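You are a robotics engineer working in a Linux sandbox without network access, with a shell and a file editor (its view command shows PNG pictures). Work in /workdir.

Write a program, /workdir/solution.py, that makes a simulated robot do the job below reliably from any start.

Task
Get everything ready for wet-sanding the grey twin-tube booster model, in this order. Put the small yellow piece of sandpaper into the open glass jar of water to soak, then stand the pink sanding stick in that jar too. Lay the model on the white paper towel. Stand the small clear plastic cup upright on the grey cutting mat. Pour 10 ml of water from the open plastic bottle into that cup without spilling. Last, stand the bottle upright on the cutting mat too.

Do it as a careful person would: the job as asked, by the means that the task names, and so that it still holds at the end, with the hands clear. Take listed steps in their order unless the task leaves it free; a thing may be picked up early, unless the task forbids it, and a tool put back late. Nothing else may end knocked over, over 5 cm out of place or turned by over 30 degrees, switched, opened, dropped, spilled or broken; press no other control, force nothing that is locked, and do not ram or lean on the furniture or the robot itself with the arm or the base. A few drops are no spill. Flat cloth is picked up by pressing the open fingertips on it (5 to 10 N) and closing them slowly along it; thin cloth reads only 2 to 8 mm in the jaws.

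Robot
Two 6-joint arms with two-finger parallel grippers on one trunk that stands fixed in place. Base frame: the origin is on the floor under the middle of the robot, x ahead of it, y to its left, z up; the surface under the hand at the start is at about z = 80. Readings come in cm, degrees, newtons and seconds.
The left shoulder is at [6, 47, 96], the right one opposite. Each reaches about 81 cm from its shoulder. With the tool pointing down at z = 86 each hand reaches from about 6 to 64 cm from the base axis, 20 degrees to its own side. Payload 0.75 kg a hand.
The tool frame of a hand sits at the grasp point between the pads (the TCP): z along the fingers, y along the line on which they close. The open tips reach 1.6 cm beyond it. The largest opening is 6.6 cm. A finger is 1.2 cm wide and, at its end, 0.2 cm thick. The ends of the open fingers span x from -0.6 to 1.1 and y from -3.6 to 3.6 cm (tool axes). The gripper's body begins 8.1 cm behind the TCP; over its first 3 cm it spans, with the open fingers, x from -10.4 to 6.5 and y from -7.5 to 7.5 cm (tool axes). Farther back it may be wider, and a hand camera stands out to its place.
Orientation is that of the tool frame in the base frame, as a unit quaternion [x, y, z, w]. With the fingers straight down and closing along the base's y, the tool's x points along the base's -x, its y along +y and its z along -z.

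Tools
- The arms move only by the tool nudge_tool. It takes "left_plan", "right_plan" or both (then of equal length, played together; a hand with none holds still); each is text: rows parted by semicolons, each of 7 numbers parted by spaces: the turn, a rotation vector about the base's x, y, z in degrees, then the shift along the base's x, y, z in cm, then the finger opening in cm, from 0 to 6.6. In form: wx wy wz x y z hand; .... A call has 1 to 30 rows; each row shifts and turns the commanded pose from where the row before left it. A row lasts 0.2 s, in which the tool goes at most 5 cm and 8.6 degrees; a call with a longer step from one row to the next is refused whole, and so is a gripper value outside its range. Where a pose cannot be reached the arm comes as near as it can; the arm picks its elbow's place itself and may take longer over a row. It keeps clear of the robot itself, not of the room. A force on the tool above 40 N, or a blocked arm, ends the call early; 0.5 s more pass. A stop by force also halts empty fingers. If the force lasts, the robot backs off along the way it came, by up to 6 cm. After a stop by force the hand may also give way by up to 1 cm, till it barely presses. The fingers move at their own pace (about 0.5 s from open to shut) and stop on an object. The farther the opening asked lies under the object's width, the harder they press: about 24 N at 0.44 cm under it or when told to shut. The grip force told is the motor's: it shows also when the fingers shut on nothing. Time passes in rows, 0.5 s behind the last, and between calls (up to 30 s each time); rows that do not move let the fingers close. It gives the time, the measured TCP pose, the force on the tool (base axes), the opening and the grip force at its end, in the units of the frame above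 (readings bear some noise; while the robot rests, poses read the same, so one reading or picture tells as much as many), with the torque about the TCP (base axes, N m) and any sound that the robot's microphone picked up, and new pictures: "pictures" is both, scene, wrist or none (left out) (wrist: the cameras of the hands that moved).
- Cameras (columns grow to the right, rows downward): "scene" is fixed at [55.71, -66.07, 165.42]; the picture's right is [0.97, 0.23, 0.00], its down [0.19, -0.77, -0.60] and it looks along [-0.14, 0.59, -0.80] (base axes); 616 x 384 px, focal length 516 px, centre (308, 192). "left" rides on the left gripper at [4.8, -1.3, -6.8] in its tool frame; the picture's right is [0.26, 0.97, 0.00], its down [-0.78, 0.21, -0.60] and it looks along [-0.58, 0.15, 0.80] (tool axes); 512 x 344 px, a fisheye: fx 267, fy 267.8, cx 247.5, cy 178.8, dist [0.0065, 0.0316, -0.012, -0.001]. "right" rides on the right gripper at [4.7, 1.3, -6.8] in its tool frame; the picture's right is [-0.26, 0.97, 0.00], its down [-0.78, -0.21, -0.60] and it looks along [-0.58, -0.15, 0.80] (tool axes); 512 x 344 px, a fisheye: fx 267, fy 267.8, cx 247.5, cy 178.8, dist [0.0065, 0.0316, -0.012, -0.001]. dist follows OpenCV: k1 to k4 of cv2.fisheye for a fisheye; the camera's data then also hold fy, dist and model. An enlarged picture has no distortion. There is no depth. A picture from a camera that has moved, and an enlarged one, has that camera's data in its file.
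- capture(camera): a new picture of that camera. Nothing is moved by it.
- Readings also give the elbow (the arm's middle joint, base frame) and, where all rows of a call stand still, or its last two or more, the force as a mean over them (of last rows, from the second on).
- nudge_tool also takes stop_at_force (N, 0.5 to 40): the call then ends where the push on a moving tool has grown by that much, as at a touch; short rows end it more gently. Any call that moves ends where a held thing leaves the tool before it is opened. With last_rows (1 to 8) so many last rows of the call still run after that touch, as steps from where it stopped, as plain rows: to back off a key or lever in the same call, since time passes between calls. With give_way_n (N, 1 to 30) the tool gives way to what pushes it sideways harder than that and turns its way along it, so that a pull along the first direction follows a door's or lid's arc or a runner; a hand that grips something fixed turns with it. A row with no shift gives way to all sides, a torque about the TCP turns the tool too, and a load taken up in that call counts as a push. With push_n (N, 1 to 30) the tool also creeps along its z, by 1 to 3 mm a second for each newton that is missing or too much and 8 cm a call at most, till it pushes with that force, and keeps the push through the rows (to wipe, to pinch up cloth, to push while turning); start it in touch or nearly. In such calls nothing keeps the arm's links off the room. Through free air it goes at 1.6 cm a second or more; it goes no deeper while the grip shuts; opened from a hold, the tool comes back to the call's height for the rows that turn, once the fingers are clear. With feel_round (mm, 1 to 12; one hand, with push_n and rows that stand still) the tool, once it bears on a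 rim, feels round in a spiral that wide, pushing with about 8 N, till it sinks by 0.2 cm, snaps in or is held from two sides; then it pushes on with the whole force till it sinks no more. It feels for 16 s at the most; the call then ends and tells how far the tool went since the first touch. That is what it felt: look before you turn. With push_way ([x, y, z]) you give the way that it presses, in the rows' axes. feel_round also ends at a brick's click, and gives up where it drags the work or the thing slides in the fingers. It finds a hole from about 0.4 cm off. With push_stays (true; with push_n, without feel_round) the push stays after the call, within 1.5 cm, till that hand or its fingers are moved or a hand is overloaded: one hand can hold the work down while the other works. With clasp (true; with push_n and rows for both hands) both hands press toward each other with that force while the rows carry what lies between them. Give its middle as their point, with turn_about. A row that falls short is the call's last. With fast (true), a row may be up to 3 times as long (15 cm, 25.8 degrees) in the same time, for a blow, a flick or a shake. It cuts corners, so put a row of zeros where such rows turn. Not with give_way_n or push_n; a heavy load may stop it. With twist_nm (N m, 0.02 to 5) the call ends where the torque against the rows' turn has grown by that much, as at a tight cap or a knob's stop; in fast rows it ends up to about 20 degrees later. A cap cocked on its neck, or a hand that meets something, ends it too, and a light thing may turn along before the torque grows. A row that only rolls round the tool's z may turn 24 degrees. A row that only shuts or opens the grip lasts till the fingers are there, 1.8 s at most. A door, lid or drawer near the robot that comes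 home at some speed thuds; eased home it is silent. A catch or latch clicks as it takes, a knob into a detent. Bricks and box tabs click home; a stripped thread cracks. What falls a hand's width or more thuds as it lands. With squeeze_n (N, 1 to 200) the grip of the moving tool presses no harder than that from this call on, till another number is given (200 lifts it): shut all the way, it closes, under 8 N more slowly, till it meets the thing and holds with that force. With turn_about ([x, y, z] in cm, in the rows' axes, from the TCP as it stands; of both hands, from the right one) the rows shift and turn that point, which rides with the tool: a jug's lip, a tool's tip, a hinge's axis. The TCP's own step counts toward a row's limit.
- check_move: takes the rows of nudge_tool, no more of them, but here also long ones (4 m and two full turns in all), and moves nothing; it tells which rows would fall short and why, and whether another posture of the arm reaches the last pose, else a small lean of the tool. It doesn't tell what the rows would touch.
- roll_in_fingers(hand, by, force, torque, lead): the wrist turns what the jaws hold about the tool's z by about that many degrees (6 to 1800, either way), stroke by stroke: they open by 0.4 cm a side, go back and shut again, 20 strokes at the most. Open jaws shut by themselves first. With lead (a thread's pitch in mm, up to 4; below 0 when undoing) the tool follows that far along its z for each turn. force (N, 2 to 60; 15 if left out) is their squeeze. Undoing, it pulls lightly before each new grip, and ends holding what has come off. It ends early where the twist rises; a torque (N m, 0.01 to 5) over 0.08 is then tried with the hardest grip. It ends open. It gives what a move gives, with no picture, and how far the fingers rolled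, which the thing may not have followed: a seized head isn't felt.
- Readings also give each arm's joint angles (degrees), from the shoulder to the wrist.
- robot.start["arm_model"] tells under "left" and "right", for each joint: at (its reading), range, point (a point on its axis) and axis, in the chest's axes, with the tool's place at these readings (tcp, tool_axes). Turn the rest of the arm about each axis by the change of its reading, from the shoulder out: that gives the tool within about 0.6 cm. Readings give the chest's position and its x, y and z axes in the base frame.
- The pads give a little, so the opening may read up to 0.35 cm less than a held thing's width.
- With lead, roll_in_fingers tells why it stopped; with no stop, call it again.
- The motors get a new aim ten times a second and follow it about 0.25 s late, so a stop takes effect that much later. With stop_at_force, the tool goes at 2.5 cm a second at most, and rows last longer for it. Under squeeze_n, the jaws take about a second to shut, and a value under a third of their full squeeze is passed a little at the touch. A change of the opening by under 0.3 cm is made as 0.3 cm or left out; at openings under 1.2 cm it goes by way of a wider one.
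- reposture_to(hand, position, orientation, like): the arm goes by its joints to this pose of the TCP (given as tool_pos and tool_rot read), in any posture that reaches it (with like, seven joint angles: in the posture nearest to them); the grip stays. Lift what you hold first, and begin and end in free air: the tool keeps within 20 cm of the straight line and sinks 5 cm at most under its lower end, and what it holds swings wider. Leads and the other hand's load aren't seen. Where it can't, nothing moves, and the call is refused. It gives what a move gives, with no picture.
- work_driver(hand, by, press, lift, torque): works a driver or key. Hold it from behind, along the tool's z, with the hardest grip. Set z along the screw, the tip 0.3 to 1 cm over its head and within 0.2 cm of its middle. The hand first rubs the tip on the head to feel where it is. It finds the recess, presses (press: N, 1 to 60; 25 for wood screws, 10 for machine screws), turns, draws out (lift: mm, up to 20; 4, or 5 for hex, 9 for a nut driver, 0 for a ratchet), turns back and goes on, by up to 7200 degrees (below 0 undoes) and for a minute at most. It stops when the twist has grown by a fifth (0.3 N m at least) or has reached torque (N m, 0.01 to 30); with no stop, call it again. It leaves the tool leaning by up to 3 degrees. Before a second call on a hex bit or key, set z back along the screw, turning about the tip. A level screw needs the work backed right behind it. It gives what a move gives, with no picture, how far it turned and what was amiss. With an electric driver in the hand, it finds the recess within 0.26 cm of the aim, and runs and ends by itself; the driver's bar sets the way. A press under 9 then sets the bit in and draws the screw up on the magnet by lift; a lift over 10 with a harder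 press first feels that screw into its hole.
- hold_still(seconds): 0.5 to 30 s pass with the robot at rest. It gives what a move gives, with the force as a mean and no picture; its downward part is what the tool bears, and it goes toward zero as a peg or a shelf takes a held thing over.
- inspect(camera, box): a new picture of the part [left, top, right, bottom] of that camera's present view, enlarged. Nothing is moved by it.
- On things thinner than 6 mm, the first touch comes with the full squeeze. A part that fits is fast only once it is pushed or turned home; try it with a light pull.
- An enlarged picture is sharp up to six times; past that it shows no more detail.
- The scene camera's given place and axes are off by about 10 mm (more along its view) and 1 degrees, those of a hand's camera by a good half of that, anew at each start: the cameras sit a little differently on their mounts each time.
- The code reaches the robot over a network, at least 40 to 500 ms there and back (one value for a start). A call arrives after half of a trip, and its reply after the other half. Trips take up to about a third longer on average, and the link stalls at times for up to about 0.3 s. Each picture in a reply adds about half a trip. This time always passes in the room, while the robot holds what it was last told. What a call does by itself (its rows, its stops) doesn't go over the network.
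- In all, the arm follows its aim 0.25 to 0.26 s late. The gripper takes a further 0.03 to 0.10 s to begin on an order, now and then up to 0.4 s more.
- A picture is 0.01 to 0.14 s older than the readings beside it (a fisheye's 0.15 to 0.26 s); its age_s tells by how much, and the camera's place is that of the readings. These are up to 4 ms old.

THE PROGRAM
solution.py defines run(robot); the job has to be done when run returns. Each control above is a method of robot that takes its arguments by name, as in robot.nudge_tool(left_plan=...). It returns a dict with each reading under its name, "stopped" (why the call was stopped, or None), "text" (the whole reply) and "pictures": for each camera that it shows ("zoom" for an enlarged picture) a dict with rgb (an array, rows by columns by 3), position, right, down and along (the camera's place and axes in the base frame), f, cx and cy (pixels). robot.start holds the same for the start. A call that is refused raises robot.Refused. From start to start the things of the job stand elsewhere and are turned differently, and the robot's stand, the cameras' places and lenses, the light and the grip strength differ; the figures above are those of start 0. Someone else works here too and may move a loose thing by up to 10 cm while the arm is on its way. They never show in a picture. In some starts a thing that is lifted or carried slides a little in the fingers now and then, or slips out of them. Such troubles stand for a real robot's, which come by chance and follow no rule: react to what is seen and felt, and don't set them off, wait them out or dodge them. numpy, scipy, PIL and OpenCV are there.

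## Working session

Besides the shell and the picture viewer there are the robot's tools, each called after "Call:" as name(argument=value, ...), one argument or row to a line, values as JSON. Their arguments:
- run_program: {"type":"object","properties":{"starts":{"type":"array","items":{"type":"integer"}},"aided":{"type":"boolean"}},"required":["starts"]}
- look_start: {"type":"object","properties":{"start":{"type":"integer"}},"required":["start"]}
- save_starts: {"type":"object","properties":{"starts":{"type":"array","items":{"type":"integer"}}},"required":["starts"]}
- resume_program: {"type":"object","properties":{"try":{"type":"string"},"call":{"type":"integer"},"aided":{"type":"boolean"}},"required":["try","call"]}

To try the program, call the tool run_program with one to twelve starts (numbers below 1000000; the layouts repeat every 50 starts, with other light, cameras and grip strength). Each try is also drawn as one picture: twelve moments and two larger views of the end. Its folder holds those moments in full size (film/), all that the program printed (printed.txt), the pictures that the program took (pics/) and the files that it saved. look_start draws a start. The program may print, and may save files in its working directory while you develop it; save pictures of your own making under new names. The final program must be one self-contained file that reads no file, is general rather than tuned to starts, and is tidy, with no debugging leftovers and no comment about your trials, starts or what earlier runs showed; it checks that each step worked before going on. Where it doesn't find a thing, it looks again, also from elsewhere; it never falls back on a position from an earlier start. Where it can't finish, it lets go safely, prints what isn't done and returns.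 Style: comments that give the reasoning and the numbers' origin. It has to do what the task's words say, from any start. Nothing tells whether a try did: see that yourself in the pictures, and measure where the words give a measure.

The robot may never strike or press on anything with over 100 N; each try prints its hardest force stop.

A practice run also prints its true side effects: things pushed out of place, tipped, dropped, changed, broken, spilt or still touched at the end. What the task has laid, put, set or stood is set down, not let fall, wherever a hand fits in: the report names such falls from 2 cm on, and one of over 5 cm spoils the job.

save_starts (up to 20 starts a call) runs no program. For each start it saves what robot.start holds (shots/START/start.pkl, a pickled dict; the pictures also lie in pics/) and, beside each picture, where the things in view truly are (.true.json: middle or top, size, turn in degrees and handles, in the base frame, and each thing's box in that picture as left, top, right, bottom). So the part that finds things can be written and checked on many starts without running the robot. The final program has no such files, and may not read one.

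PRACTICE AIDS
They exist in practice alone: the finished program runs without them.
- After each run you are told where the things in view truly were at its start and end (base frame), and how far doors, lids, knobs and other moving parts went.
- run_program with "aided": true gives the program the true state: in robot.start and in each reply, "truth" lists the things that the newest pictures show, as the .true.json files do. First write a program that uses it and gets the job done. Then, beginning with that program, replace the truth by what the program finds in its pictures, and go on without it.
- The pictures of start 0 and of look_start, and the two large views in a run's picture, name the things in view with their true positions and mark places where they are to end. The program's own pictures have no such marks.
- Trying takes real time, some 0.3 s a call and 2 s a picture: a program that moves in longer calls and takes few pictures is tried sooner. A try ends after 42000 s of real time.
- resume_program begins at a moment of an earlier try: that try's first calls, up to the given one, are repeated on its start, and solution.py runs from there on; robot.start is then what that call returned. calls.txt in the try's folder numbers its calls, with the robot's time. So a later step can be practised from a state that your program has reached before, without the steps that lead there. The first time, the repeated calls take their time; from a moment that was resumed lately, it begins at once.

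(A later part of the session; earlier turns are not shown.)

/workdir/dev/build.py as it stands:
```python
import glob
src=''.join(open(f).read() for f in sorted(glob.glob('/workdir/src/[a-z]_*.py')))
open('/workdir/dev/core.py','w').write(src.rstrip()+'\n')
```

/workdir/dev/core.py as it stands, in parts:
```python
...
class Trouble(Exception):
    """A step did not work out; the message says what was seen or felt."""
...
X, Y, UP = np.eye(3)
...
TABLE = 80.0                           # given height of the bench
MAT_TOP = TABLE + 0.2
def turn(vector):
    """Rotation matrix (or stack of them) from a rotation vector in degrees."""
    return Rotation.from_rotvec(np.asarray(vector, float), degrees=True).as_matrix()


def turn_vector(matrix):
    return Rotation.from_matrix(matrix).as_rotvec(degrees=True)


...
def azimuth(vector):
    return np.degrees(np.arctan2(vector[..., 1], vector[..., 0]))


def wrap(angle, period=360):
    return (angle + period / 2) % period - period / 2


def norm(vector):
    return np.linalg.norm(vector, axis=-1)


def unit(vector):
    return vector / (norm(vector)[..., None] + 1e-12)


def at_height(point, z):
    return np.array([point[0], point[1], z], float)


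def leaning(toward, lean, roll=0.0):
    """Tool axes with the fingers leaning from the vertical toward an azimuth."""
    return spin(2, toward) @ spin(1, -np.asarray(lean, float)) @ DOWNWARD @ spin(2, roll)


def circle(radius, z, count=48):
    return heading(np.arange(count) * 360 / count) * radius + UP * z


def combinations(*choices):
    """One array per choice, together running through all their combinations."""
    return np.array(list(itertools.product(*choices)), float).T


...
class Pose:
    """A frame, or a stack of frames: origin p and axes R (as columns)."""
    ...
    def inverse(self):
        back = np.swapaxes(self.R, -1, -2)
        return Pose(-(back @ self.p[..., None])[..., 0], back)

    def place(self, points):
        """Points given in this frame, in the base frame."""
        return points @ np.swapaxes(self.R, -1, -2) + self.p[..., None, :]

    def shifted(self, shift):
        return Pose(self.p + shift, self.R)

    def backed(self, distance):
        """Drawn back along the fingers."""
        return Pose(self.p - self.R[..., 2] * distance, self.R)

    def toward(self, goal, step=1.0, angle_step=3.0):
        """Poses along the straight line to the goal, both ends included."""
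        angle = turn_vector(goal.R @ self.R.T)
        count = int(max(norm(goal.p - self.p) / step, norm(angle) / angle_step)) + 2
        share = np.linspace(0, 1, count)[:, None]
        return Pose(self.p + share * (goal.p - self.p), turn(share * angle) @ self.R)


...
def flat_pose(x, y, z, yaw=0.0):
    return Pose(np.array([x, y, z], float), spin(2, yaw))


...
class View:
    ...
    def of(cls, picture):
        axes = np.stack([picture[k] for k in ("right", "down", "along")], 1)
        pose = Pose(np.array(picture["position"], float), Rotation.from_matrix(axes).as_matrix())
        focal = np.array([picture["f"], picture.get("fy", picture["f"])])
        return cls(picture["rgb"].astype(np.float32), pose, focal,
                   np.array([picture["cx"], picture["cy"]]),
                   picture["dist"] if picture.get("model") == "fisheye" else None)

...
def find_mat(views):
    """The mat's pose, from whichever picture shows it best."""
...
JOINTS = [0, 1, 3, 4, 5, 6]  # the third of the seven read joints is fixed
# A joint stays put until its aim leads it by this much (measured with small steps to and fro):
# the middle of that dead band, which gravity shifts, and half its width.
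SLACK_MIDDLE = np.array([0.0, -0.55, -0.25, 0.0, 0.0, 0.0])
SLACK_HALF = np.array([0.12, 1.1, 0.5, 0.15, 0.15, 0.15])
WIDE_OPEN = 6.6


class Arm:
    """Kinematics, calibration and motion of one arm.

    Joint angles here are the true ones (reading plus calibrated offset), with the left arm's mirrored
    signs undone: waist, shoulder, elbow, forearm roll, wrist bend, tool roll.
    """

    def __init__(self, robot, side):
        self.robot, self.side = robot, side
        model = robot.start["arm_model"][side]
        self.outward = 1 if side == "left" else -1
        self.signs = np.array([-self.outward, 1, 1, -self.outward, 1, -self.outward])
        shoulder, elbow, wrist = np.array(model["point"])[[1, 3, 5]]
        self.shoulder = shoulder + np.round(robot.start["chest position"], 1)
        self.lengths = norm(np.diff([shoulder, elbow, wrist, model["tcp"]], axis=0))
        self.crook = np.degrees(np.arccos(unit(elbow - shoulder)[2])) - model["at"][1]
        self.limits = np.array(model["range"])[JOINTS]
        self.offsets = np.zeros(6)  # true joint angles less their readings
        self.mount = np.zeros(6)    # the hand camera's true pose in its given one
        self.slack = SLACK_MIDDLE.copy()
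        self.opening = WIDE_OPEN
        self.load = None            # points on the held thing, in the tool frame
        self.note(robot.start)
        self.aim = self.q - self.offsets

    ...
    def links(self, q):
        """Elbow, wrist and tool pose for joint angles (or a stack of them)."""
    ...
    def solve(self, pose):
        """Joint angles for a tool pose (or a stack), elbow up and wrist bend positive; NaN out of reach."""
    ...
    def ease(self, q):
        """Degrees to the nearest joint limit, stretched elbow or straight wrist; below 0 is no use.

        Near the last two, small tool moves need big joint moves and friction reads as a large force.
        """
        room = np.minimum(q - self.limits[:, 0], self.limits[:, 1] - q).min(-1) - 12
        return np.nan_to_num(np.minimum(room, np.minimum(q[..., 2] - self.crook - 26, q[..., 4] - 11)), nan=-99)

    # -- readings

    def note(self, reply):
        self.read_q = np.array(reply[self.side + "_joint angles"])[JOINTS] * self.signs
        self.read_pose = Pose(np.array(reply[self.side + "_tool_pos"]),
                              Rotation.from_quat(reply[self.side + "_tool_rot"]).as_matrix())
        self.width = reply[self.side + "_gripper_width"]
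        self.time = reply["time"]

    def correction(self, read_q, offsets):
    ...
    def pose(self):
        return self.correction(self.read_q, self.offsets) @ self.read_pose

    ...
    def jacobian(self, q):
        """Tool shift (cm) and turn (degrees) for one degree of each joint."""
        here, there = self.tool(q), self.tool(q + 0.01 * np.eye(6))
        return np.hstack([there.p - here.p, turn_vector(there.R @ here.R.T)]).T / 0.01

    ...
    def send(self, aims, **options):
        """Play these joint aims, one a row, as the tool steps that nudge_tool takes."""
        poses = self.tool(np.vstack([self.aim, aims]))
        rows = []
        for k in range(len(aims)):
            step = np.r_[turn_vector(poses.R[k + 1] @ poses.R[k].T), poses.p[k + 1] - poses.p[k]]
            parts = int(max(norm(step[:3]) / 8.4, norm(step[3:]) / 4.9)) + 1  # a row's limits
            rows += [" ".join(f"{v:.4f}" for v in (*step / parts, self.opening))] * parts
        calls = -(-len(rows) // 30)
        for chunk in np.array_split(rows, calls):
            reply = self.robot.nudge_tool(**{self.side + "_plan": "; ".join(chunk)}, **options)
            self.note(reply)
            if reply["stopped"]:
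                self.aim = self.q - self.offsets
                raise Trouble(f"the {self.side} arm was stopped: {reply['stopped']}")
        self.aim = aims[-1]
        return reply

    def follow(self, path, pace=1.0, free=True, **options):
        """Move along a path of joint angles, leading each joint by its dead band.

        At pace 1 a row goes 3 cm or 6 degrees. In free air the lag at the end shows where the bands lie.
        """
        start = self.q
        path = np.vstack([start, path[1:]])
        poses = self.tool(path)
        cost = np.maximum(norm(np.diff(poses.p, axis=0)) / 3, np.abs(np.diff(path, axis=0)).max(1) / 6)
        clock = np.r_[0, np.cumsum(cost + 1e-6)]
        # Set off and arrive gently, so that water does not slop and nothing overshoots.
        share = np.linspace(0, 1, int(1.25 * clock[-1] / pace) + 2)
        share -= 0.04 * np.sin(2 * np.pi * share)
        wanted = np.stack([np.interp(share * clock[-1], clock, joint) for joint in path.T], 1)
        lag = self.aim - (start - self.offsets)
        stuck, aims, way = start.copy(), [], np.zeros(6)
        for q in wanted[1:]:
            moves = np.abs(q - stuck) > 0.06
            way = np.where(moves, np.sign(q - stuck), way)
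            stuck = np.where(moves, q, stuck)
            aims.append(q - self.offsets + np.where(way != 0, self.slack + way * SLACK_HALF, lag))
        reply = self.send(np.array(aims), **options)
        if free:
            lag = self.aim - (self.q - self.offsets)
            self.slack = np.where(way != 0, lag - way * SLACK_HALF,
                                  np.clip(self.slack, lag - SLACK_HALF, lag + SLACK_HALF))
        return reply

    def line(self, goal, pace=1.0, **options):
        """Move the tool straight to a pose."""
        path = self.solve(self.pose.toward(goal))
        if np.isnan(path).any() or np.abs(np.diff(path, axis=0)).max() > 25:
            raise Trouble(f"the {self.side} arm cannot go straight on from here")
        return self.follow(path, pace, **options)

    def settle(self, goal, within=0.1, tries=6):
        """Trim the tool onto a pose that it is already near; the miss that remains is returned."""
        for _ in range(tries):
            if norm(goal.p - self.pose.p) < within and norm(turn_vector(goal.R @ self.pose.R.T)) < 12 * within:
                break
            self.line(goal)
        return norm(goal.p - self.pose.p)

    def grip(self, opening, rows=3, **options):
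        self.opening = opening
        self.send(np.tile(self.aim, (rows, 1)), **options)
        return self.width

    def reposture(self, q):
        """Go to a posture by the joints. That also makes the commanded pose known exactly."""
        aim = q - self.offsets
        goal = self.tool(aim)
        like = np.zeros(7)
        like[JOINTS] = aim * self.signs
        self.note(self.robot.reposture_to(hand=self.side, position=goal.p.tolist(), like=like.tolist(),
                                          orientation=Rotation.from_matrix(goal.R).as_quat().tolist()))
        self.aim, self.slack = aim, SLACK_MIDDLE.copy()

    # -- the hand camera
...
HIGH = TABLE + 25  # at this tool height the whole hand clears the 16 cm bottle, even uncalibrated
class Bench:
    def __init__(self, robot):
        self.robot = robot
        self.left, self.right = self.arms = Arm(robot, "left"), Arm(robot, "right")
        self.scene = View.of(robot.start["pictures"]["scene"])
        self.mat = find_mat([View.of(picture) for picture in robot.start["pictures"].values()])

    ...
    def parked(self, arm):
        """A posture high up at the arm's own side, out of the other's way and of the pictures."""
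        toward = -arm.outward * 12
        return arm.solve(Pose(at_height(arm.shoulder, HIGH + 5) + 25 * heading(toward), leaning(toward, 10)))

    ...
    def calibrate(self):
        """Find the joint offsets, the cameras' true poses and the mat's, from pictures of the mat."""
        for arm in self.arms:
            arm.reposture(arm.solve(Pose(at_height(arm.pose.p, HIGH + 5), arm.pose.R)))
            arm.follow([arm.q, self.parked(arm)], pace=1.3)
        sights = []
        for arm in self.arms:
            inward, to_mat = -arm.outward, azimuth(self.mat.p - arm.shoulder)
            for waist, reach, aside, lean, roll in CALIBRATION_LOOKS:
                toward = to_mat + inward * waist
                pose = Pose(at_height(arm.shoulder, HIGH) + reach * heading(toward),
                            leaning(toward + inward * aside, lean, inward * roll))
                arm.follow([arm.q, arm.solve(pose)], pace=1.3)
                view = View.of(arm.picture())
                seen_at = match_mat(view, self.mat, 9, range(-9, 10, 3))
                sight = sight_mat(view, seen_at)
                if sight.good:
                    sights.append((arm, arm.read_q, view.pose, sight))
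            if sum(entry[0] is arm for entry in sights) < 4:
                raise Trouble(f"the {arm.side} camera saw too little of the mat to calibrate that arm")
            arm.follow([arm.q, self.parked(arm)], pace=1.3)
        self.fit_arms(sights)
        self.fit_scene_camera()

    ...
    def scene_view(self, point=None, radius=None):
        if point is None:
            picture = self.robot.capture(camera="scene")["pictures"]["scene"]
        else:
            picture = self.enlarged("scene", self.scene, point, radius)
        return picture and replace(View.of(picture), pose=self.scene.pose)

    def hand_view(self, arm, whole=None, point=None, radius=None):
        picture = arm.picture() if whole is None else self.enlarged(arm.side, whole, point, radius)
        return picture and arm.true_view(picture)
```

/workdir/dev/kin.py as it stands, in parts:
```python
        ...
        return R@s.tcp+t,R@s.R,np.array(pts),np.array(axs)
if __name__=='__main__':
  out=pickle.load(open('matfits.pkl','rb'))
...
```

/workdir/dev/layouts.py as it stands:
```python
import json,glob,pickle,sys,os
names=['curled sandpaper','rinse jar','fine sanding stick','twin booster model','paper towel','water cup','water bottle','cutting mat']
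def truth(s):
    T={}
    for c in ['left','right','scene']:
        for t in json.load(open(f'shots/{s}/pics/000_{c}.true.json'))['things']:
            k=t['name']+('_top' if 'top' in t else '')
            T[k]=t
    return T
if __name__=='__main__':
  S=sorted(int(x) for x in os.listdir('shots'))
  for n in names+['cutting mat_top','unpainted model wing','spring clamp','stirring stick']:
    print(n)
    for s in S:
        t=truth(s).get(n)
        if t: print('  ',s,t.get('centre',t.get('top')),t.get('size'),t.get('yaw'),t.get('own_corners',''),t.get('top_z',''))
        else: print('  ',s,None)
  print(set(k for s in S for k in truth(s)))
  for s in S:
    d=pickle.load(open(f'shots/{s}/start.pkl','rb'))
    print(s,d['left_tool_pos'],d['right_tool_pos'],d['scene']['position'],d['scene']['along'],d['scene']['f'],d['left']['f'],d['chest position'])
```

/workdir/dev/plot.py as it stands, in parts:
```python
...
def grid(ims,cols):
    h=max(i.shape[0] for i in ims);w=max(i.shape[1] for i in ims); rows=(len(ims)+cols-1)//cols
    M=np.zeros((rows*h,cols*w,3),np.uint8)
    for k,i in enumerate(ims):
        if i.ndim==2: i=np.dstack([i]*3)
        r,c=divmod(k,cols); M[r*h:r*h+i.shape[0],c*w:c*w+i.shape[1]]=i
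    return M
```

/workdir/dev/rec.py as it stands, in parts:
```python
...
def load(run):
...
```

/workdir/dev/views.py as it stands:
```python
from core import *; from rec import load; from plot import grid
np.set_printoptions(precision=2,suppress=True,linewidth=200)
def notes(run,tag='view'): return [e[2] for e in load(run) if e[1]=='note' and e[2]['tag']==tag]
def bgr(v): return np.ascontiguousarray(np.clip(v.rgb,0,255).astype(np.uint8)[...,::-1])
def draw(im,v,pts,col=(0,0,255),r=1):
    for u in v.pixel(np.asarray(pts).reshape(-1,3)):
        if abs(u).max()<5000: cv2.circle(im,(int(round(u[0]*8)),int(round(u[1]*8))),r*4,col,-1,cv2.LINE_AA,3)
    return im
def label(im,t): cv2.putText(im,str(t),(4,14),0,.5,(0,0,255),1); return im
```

View /workdir/dev/m.png

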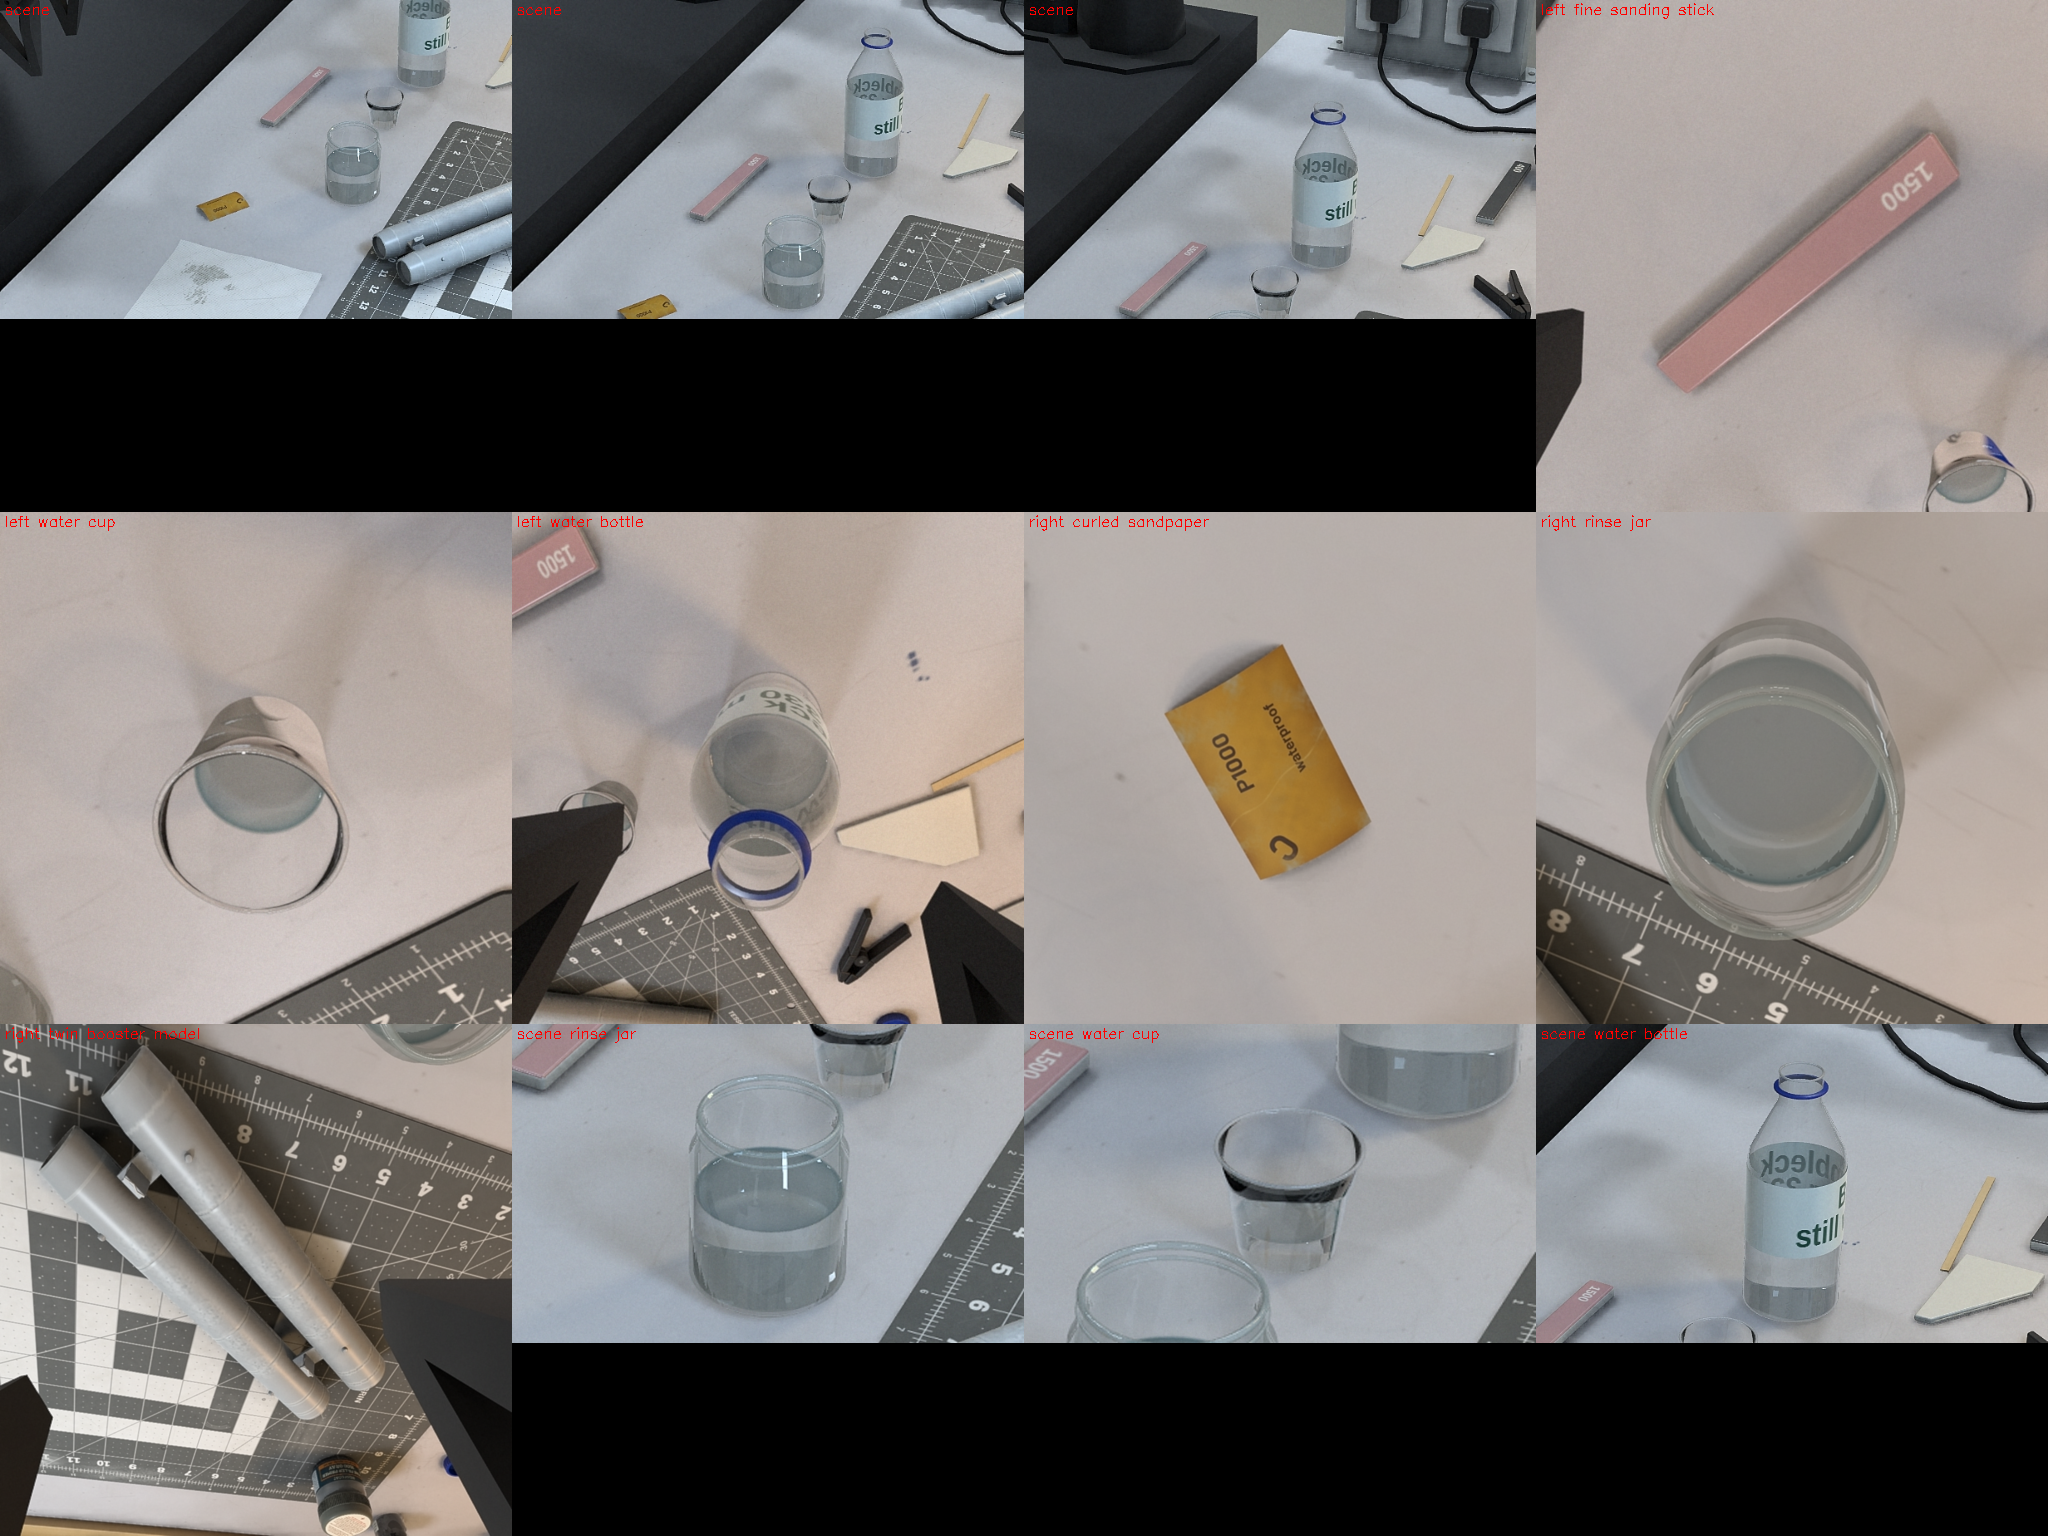

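```bash
cd /workdir/dev && cat > fr2.py <<'E'
from views import *
import glob,pickle
from plot import plot
class R: pass
def replay(run):
    L=load(run); r=R(); r.start=L[0][3]
    arms={s:Arm(r,s) for s in ('left','right')}; cmd={}; out=[]
    for n,name,kw,rep in L[1:]:
        if name=='reposture_to':
            cmd[kw['hand']]=Pose(np.array(kw['position']),Rotation.from_quat(kw['orientation']).as_matrix()); arms[kw['hand']].note(rep)
        if name=='nudge_tool':
            for s in arms:
                if s+'_plan' in kw and s in cmd:
                    a=arms[s]; q0=a.q; P=cmd[s]; aims=[a.solve(P)]
                    for row in kw[s+'_plan'].split(';'):
                        v=np.array(row.split(),float); P=Pose(P.p+v[3:6],turn(v[:3])@P.R); aims.append(a.solve(P))
                    cmd[s]=P; a.note(rep)
                    out.append(dict(side=s,q0=q0,q=a.q,aims=np.array(aims),links=a.links(a.q),sh=a.shoulder,f=rep[s+'_force']))
    return out
if __name__=='__main__':
    D=[]
    for run in sorted(glob.glob('/workdir/runs/00[78]_*')):
        for e in replay(run): e['run']=run; D.append(e)
    pickle.dump(D,open('fr2.pkl','wb'))
    print(len(D))
E
python3 fr2.py; cat > fr3.py <<'E'
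from views import *
import pickle
D=pickle.load(open('fr2.pkl','rb'))
def scat(x,y,c,title):
    im=np.full((330,640,3),255,np.uint8); x0,x1,y0,y1=x.min(),x.max(),y.min(),y.max()
    f=lambda a,b:(int(45+(a-x0)/(x1-x0)*585),int(310-(b-y0)/(y1-y0)*290))
    for v in np.linspace(y0,y1,7): cv2.line(im,f(x0,v),f(x1,v),(225,225,225)); cv2.putText(im,'%.2f'%v,(0,f(x0,v)[1]),0,.35,(0,0,0))
    for v in np.linspace(x0,x1,7): cv2.putText(im,'%.1f'%v,(f(v,y0)[0]-12,325),0,.35,(0,0,0))
    for a,b,k in zip(x,y,c): cv2.circle(im,f(a,b),2,(0,0,255) if k>0 else (255,0,0),-1)
    cv2.putText(im,title,(50,12),0,.45,(0,0,0)); return im
ims=[]
for j in range(6):
    E=[e for e in D if len(e['aims'])>3 and abs(e['aims'][-1][j]-e['aims'][-3][j])>0.3 and abs(e['q'][j]-e['q0'][j])>3]
    lag=np.array([e['aims'][-1][j]-e['q'][j] for e in E]); way=np.array([np.sign(e['aims'][-1][j]-e['aims'][-3][j]) for e in E])
    if j==1: x=np.array([norm((.5*(e['links'][1]+e['links'][2].p)-e['sh'])[:2]) for e in E])
    elif j==2: x=np.array([norm((.5*(e['links'][1]+e['links'][2].p)-e['links'][0])[:2]) for e in E])
    elif j==4: x=np.array([norm((e['links'][2].p-e['links'][1])[:2]) for e in E])
    else: x=np.array([e['q'][j] for e in E])
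    ims.append(scat(x,lag,way,'joint %d'%j))
cv2.imwrite('m.png',grid(ims,2))
E
python3 fr3.py
```

```text
392
```

View /workdir/dev/m.png

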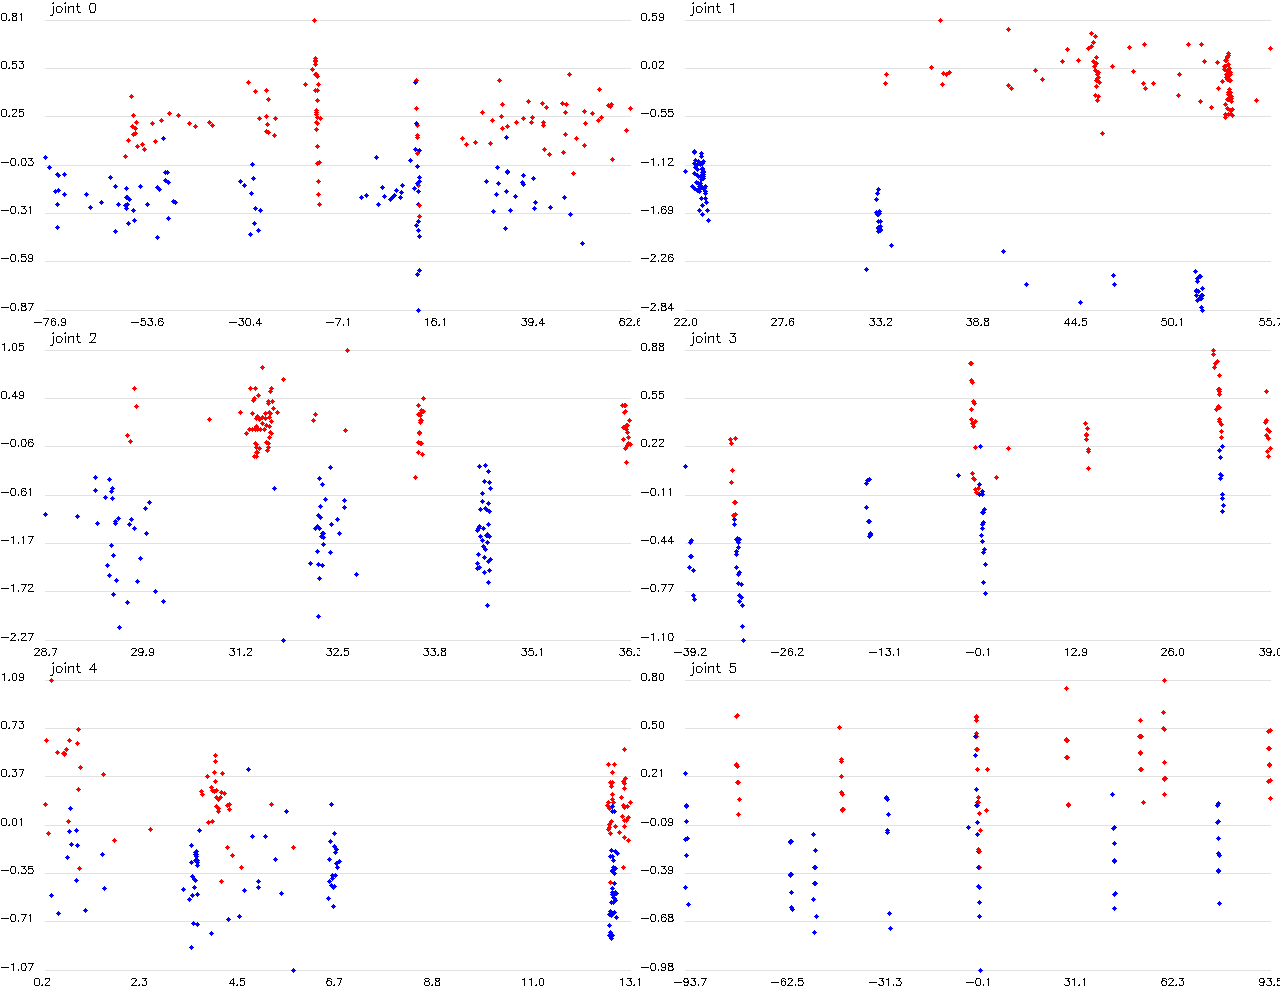

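```bash
cd /workdir && cat > dev/lay3.py <<'E'
import sys; sys.path.insert(0,'dev')
from layouts import *
import numpy as np
L,R=np.array([6,47]),np.array([6,-47])
for s in range(35):
    T=truth(s); m=np.array(T['twin booster model']['centre'][:2])-[60.3,-10.3]
    o=f'{s:2d} {m.round(0)} '
    for n,k in (('rinse jar','J'),('fine sanding stick','S'),('water cup','C'),('water bottle','B')):
        if n not in T: o+=k+' none '; continue
        c=np.array(T[n]['centre'][:2]); o+=f"{k}({c[0]-m[0]:.0f},{c[1]-m[1]:.0f}) L{np.linalg.norm(c-L):.0f} R{np.linalg.norm(c-R):.0f} "+(f"y{T[n]['yaw']%180:.0f} " if k=='S' else '')
    print(o)
E
python3 dev/lay3.py
```

```text
 0 [0. 0.] J(35,-10) L64 R47 S(32,6) L48 R59 y82 C(46,8) L56 R67 B(44,-4) L63 R57 
 1 [ 0. -5.] J(45,-19) L81 R45 S(27,5) L51 R52 y31 C(39,0) L61 R54 B(35,16) L46 R65 
 2 [0. 0.] J(44,-3) L63 R58 S(23,-13) L62 R38 y67 C(34,3) L52 R58 B(46,13) L52 R72 
 3 [ 0. -0.] J(42,-14) L71 R49 S(29,7) L46 R59 y47 C(46,-3) L64 R59 B(38,22) L41 R76 
 4 [ 0. -5.] J(45,-8) L72 R52 S(32,6) L52 R55 y84 C(43,6) L59 R61 B(44,17) L51 R70 
 5 [0. 0.] J(43,-18) L75 R47 S(28,7) L45 R58 y102 C(42,-3) L61 R57 B(46,19) L49 R78 
 6 [ 0. -5.] J(42,-15) L77 R45 S(26,-5) L60 R42 y147 C(46,13) L56 R67 B(42,0) L63 R56 
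 7 [ 0. -5.] J(35,-9) L68 R44 S(24,7) L49 R52 y53 C(34,10) L50 R59 B(42,9) L56 R63 
 8 [0. 0.] J(45,-13) L72 R51 S(30,8) L46 R60 y177 C(36,-1) L57 R55 B(45,13) L52 R71 
 9 [ 0. -0.] J(45,-18) L76 R49 S(32,3) L51 R57 y91 C(45,-2) L63 R60 B(45,18) L49 R76 
10 [ 0. -0.] J(32,-8) L61 R47 S(26,6) L46 R56 y86 C(40,2) L56 R59 B(41,22) L43 R78 
11 [ 0. -5.] J(42,-15) L76 R45 S(25,-5) L60 R42 y89 C(34,-7) L65 R45 B(38,2) L59 R55 
12 [ 0. -0.] J(28,-9) L60 R43 S(31,3) L51 R56 y164 C(42,-8) L66 R53 B(45,14) L51 R72 
13 [ 5. -5.] J(35,-5) L67 R50 S(25,3) L54 R52 y60 C(36,5) L59 R58 B(43,20) L53 R75 
14 [0. 0.] J(38,-6) L62 R52 S(26,8) L44 R58 y140 C(47,8) L57 R68 B(46,16) L50 R74 
15 [0. 0.] J(41,-13) L70 R49 S(25,-16) L66 R36 y59 C(41,1) L58 R60 B(27,6) L46 R57 
16 [0. 0.] J(42,-7) L65 R54 S(25,-6) L57 R45 y140 C(47,12) L54 R72 B(39,18) L44 R73 
17 [0. 0.] J(37,3) L54 R59 S(34,-11) L64 R46 y169 C(46,4) L59 R65 B(42,20) L45 R76 
18 [ 0. -0.] J(46,-9) L69 R55 S(28,-7) L59 R45 y17 C(40,2) L56 R59 B(38,16) L45 R70 
19 [0. 0.] J(34,-3) L57 R52 S(25,10) L41 R60 y89 C(42,-13) L70 R49 B(43,-0) L60 R60 
20 [ 0. -0.] J(30,-7) L60 R47 S(27,6) L46 R57 y37 C(40,-3) L60 R56 B(30,19) L37 R70 
21 [0. 0.] J(40,-12) L68 R49 S(27,5) L47 R56 y158 C(43,-2) L61 R58 B(38,15) L46 R70 
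22 [ 5. -5.] J(45,-16) L82 R51 S(25,-10) L67 R40 y61 C(40,-2) L67 R56 B(35,12) L52 R64 
23 [ 0. -5.] J(35,-5) L64 R47 S(27,-2) L58 R45 y103 C(38,2) L59 R55 B(27,16) L42 R61 
24 [0. 0.] J(40,-14) L70 R48 S(29,1) L51 R54 y5 C(46,1) L62 R63 B(40,10) L51 R66 
25 [0. 5.] J(44,-12) L66 R55 S(28,2) L45 R58 y145 C(41,-1) L56 R61 B(44,22) L43 R83 
26 [ 5. -5.] J(42,-12) L76 R51 S(29,-5) L64 R47 y53 C(46,1) L68 R62 B(40,12) L56 R66 
27 [ 0. -0.] J(46,-6) L66 R57 S(25,12) L40 R61 y82 C(32,-6) L59 R48 B(38,3) L55 R60 
28 [ 0. -5.] J(45,-16) L79 R47 S(26,-7) L63 R40 y52 C(39,-3) L64 R51 B(34,16) L45 R65 
29 [ 5. -5.] J(41,-18) L81 R46 S(29,-10) L68 R43 y15 C(39,0) L64 R57 B(37,24) L46 R75 
30 [0. 5.] J(44,-13) L67 R54 S(28,7) L42 R63 y114 C(46,-2) L59 R64 B(45,8) L52 R72 
31 [ 5. -5.] J(35,-8) L69 R48 S(25,-10) L67 R40 y82 C(38,1) L64 R57 B(41,21) L50 R75 
32 [0. 0.] J(43,-9) L67 R52 S(30,-2) L54 R51 y33 C(47,13) L54 R73 B(28,13) L40 R64 
33 [0. 0.] J(28,-6) L58 R46 S(28,1) L51 R53 y168 C(44,-1) L61 R60 B(39,24) L40 R78 
34 [ 5. -5.] J(39,-8) L71 R51 S(26,3) L55 R51 y3 C(38,2) L62 R57 B(35,10) L54 R62 
```

```bash
cd /workdir && python3 - <<'E'
s=open('src/c_arm.py').read()
old=s[s.index("# A joint stays put"):s.index("class Arm:")]
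new='''WIDE_OPEN = 6.6
TIP = 1.6  # the fingertips' reach beyond the TCP
# A finger's cross-sections, measured on pictures of the hand: tool z, the inner and the outer face
# from the pad's plane, least and greatest x.
FINGER = np.array([[-6, 0.5, 2.8, -3.2, 3.0], [-4, 0.5, 2.5, -2.2, 2.4], [-2, 0.1, 1.7, -1.4, 1.7],
                   [0, 0.0, 0.9, -0.5, 1.2], [TIP, 0.0, 0.2, 0.0, 0.8]])
# The boxes behind the fingers, likewise: the rail, the block on its side, the camera, the wrist.
HAND_BOXES = [[(-3.3, 3), (-7.5, 7.5), (-10.8, -7)], [(-11.2, -4), (-2.4, 2.4), (-13.7, -9.5)],
              [(4, 6.5), (-2.6, 2.6), (-9.3, -7)], [(-2.6, 2.6), (-2.6, 2.6), (-22, -11)]]
FOREARM_RADIUS = 3.5


def box_points(ranges, spacing=2.0):
    return combinations(*(np.linspace(a, b, int((b - a) / spacing) + 2) for a, b in ranges)).T


def finger_points(opening):
    heights = np.linspace(-6, TIP, 9)
    sections = np.array([np.interp(heights, FINGER[:, 0], column) for column in FINGER.T]).T
    return np.array([(x, side * (opening / 2 + y), z) for z, inner, outer, low, high in sections
                     for side in (-1, 1) for y in (inner, outer) for x in (low, (low + high) / 2, high)])


HAND_POINTS = np.vstack([box_points(box) for box in HAND_BOXES])


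'''
s=s.replace(old,new)
s=s.replace('''        self.slack = SLACK_MIDDLE.copy()
        self.opening''','''        self.extra_lead = np.zeros((2, 6))  # learnt on the way, see leads()
        self.opening''')
s=s.replace('''        self.load = None            # points on the held thing, in the tool frame
''','''        self.held = None            # the thing in the fingers, posed in the tool frame
''')
old=s[s.index("    def follow("):s.index("    def line(")]
new='''    def leads(self, q):
        """How far the aim must lead each joint to move it down (first row) or up its scale.

        Measured over many moves. Friction grows with the load, so lifting the shoulder takes a lead in
        proportion to the hand's reach, while in lowering it friction and weight cancel.
        """
        _, wrist, tool = self.links(q)
        reach = norm(((wrist + tool.p) / 2 - self.shoulder)[:2])
        return self.extra_lead + [[-0.2, -0.053 * reach, -1.05, -0.25, -0.3, -0.25],
                                  [0.2, 0.0, 0.25, 0.25, 0.25, 0.25]]

    def follow(self, path, pace=1.0, free=True, **options):
        """Move along a path of joint angles, leading each joint by its dead band.

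        At pace 1 a row goes 3 cm or 6 degrees. In free air the miss at the end corrects the leads.
        """
        start, each = self.q, np.arange(6)
        path = np.vstack([start, path[1:]])
        shifts = norm(np.diff(self.tool(path).p, axis=0))
        clock = np.r_[0, np.cumsum(np.maximum(shifts / 3, np.abs(np.diff(path, axis=0)).max(1) / 6) + 1e-6)]
        # Set off and arrive gently, so that water does not slop and nothing overshoots.
        share = np.linspace(0, 1, int(1.4 * clock[-1] / pace) + 2)
        share -= 0.1 * np.sin(2 * np.pi * share)
        wanted = np.stack([np.interp(share * clock[-1], clock, joint) for joint in path.T], 1)
        lead, stuck, aims = self.aim - (start - self.offsets), start, []
        moved, rising = np.zeros(6, bool), np.zeros(6, int)
        for q in wanted[1:]:
            moves = np.abs(q - stuck) > 0.05
            moved, rising = moved | moves, np.where(moves, q > stuck, rising)
            stuck = np.where(moves, q, stuck)
            aims.append(q - self.offsets + np.where(moved, self.leads(q)[rising, each], lead))
        reply = self.send(np.array(aims), **options)
        if free:
            self.extra_lead[rising, each] += 0.5 * np.clip(wanted[-1] - self.q, -1.5, 1.5) * moved
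        return reply

'''
s=s.replace(old,new)
s=s.replace("        self.aim, self.slack = aim, SLACK_MIDDLE.copy()\n","        self.aim = aim\n")
s=s.replace('''    # -- readings
''','''    def body(self, q):
        """Points on the hand behind the fingers and on the forearm's underside and flanks."""
        elbow, wrist, tool = self.links(q)
        spine = elbow[..., None, :] + np.linspace(0.2, 1, 9)[:, None] * (wrist - elbow)[..., None, :]
        aside = unit(np.cross(wrist - elbow, UP))[..., None, :]
        return np.concatenate([tool.place(HAND_POINTS)]
                              + [spine + FOREARM_RADIUS * way for way in (aside, -aside, -UP)], -2)

    # -- readings
''')
open('src/c_arm.py','w').write(s)

open('src/d_things.py','w').write('''# ---------------------------------------------------------------- the things

@dataclass
class Thing:
    """A box, or an upright cylinder. Its frame is at the middle of its foot, x along its length."""
    name: str
    size: tuple
    round: bool = False
    pose: Pose = None

    def at(self, pose):
        return replace(self, pose=pose)

    @property
    def height(self):
        return self.size[2]

    @property
    def middle(self):
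        return self.pose.p + self.pose.R[:, 2] * self.height / 2

    def distance(self, points):
        half = np.array(self.size) / 2
        local = np.abs((points - self.middle) @ self.pose.R)
        beyond = (np.stack([norm(local[..., :2]), local[..., 2]], -1) - half[1:]) if self.round else local - half
        return norm(np.maximum(beyond, 0)) + np.minimum(beyond.max(-1), 0)

    @property
    def points(self):
        """Points all over it, in the frame that its pose is given in."""
        length, width, height = self.size
        if self.round:
            local = np.vstack([circle(width / 2, z, 12) for z in np.linspace(0, height, int(height / 2) + 2)])
        else:
            local = box_points([(-length / 2, length / 2), (-width / 2, width / 2), (0, height)])
        return self.pose.place(local)


# The sizes were measured on the things themselves.
PAPER = Thing("sandpaper", (4.8, 3.3, 0.5))
STICK = Thing("sanding stick", (14.0, 1.9, 0.8))
MODEL = Thing("model", (22.2, 7.5, 3.3))
TOWEL = Thing("paper towel", (28.0, 15.5, 0.3))
JAR = Thing("jar", (6.0, 6.0, 7.4), True)
CUP = Thing("cup", (4.5, 4.5, 3.8), True)
BOTTLE = Thing("bottle", (6.2, 6.2, 16.3), True)
TUBE_RADIUS = 1.65
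TUBE_OFFSET = MODEL.size[1] / 2 - TUBE_RADIUS  # from the model's middle line to either tube's axis


''')

s=open('src/f_bench.py').read()
s=s.replace('''            arm.reposture(arm.solve(Pose(at_height(arm.pose.p, HIGH + 5), arm.pose.R)))
''','''            arm.reposture(arm.solve(self.raised(arm, arm.pose, HIGH + 3)))
''')
s=s.replace('''        self.mat = find_mat(''','''        self.things = {}  # by name, where each was last seen or set down
        self.mat = find_mat(''')
s+='''
    # -- keeping clear

    def room(self, arm, q, opening, held=None, handled=()):
        """Least distance from the arm, and what it holds, to the bench and the things on it.

        The fingers and what they hold may touch the handled things, and the bench if there are any.
        """
        tool = arm.tool(q)
        front = finger_points(opening) if held is None else np.vstack([finger_points(opening), held.points])
        front, back = tool.place(front), arm.body(q)
        both = np.concatenate([front, back], -2)
        gaps = [(back if handled else both)[..., 2].min(-1) - MAT_TOP]
        gaps += [thing.distance(back if name in handled else both).min(-1) for name, thing in self.things.items()]
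        return np.min(gaps, 0)

    def raised(self, arm, pose, height):
        """The pose lifted to a height, and drawn toward the shoulder as far as the reach asks."""
        if height <= pose.p[2]:
            return pose
        inward = unit(at_height(arm.shoulder - pose.p, 0))
        for draw in range(0, 30, 2):
            lifted = Pose(at_height(pose.p, height) + draw * inward, pose.R)
            if arm.ease(arm.solve(lifted)) > min(2, arm.ease(arm.solve(pose)) - 1):
                break
        return lifted

    def route(self, arm, start, goal, lowest, upright=False):
        """The lowest way up, across and down (as joint angles) that keeps a margin to everything."""
        ends = [arm.tool(start), arm.tool(goal)]
        best = (-np.inf, None)
        for height in np.arange(max(lowest, min(end.p[2] for end in ends)), HIGH + 20, 3):
            up, over = (self.raised(arm, end, height) for end in ends)
            rise, descent = arm.solve(ends[0].toward(up, 1.5)), arm.solve(over.toward(ends[1], 1.5))
            across = arm.solve(up.toward(over, 1.5)) if upright else np.linspace(rise[-1], descent[0], 30)
            path = np.vstack([rise, across, descent])
            ease = arm.ease(path)
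            if ease.min() < min(0, ease[0], ease[-1]) - 3 or np.abs(np.diff(path, axis=0)).max() > 20:
                continue
            # The arm cuts corners by a centimetre or two; near the ends it goes slowly and needs less.
            room = self.room(arm, path, arm.opening, arm.held)
            gone = np.r_[0, np.cumsum(norm(np.diff(arm.tool(path).p, axis=0)))]
            margin = np.minimum(np.minimum(room[0] + 0.12 * gone, room[-1] + 0.12 * (gone[-1] - gone)) - 0.4, 2.5)
            spare = (room - margin).min()
            if spare >= 0:
                return path
            best = max(best, (spare, path) if room.min() > 0.3 else best, key=lambda item: item[0])
        return best[1]

    def travel(self, arm, goal, lowest=HIGH - 3, upright=False, pace=1.2):
        path = self.route(arm, arm.q, arm.solve(goal) if isinstance(goal, Pose) else goal, lowest, upright)
        if path is None:
            raise Trouble(f"the {arm.side} arm has no free way")
        arm.follow(path, pace)

    def park(self, arm):
        if np.abs(arm.q - self.parked(arm)).max() > 5:
            self.travel(arm, self.parked(arm), pace=1.4)
'''
open('src/f_bench.py','w').write(s)
E
python3 dev/build.py
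cat > dev/aid.py <<'E'
"""dev only: truth mapped into the calibrated world, saved calibration for resumed runs"""
from core import *; from rec import Rec
import pickle,os
np.set_printoptions(precision=2,suppress=True,linewidth=200)
NAMES={'curled sandpaper':PAPER,'fine sanding stick':STICK,'twin booster model':MODEL,'paper towel':TOWEL,'rinse jar':JAR,'water cup':CUP,'water bottle':BOTTLE}
def gauge(mat,T):
    if 'twin booster model' in T: c=np.array(T['twin booster model']['centre'])+[6.9,-4.6,0]
    else: c=np.array(T['curled sandpaper']['centre'])+[33.7,1.6,0]
    m=flat_pose(mat.p[0],mat.p[1],mat.p[2],wrap(azimuth(mat.R[:,0]),180))
    return m@flat_pose(c[0],c[1],80.2).inverse()
def true_thing(G,t):
    k=NAMES[t['name']]
    if 'own_corners' in t:
        c=np.array(t['own_corners']); e=[c[1]-c[0],c[3]-c[0]]; yaw=azimuth(max(e,key=norm)); z=80
    else: yaw=t['yaw']; z=t['foot_top_z'][0]
    return k.at(G@flat_pose(t['centre'][0],t['centre'][1],z,yaw))
class Spy(Rec):
    """keeps the newest truth"""
    def __init__(s,robot):
        s.T={}; super().__init__(robot); s.T0=dict(s.T)
    def _dump(s,name,kw,r):
        super()._dump(name,kw,r)
        s.last=r
        for t in (r.get('truth') or []):
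            if 'centre' in t: s.T[t['name']]=t
def show(robot,*names):
    robot.capture(camera='scene')
    for n in names:
        t=robot.T[n]; print('   TRUE',n,{k:v for k,v in t.items() if k not in('name','box','size','corners')})
E
cat > solution.py <<'E'
import sys; sys.path.insert(0,'/workdir/dev')
from aid import *
def run(robot):
    robot=Spy(robot); b=Bench(robot); b.calibrate()
    robot.capture(camera='scene'); G=gauge(b.mat,robot.T)
    for n,k in NAMES.items():
        if n in robot.T and k is not TOWEL: b.things[k.name]=true_thing(G,robot.T[n])
    pickle.dump(dict(G=G,things=b.things,mat=b.mat,scene=b.scene,cal=[(a.offsets,a.mount) for a in b.arms]),open('cal.pkl','wb'))
    a=b.right; paper=b.things['sandpaper']; jar=b.things['jar']
    snap=lambda p,r: robot.note('view',view=b.scene_view(np.array(p),r))
    yaw=azimuth(paper.pose.R[:,0])
    c=[leaning(yaw+k,0) for k in (90,-90)]
    P=Pose(np.tile(at_height(paper.pose.p,TABLE+TIP+.1),(2,1)),np.array(c)); q=a.solve(P)
    room=b.room(a,q,4,handled=['sandpaper']); print(a.ease(q),room); g=P[np.argmax(np.minimum(a.ease(q),room*5))]
    a.opening=3.8
    b.travel(a,g.backed(10)); print(a.pose.p-g.backed(10).p)
    a.line(g.backed(1.5)); print(a.pose.p-g.backed(1.5).p)
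    for k in range(4): a.line(g.backed(1.5)); print(a.pose.p-g.backed(1.5).p,turn_vector(a.pose.R@g.R.T),robot.last['right_force'])
    snap(paper.pose.p,5)
    base=a.aim.copy(); J=a.jacobian(a.q)
    a.line(g,pace=.3,free=False); print('down',a.pose.p-g.p,robot.last['right_force'])
    for k in range(3):
        a.send(a.solve(a.tool(a.aim).shifted(-UP*.4))[None]); print('press',a.pose.p-g.p,robot.last['right_force'])
    snap(paper.pose.p,5)
    for w in (3.2,2.6,2,1.4,0): a.grip(w,2); print(a.width,a.pose.p-g.p,robot.last['right_force'],robot.last['right_finger_force'])
    snap(paper.pose.p,5)
    a.line(g.backed(5),.5); print(a.width); snap(a.pose.p,5); show(robot,'curled sandpaper')
    robot.note('view',view=b.hand_view(a))
    over=Pose(at_height(jar.pose.p,TABLE+7.4+TIP+2.5),g.R)
    b.travel(a,over,lowest=90); a.settle(over); snap(jar.middle+UP*3,8);robot.note('view',view=b.hand_view(a))
    a.line(over.shifted(-UP*6),.4,free=False); print(a.pose.p-over.p); snap(jar.middle+UP*3,8); show(robot,'curled sandpaper')
    a.grip(1.2,4); snap(jar.middle+UP*3,8); show(robot,'curled sandpaper')
    a.line(over,.4); snap(jar.middle+UP*3,8); show(robot,'curled sandpaper','rinse jar'); robot.note('view',view=b.hand_view(a))
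    b.park(a)
E
cat > dev/sv.py <<'E'
from views import *
import sys,glob
run=sorted(glob.glob('/workdir/runs/'+sys.argv[1]+'*'))[0]; cols=int(sys.argv[2]) if len(sys.argv)>2 else 4; W=int(sys.argv[3]) if len(sys.argv)>3 else 400
N=[n for n in notes(run) if n['view'] is not None]
if len(sys.argv)>4: N=[N[i] for i in eval('list('+sys.argv[4]+')')]
ims=[label(cv2.resize(bgr(n['view']),(W,int(W*n['view'].rgb.shape[0]/n['view'].rgb.shape[1])),interpolation=cv2.INTER_AREA),str(k)+' '+n.get('kind','')+' '+n.get('of','')) for k,n in enumerate(N)]
cv2.imwrite('/workdir/dev/m.png',grid(ims,cols))
E
```

```text
(no output)
```

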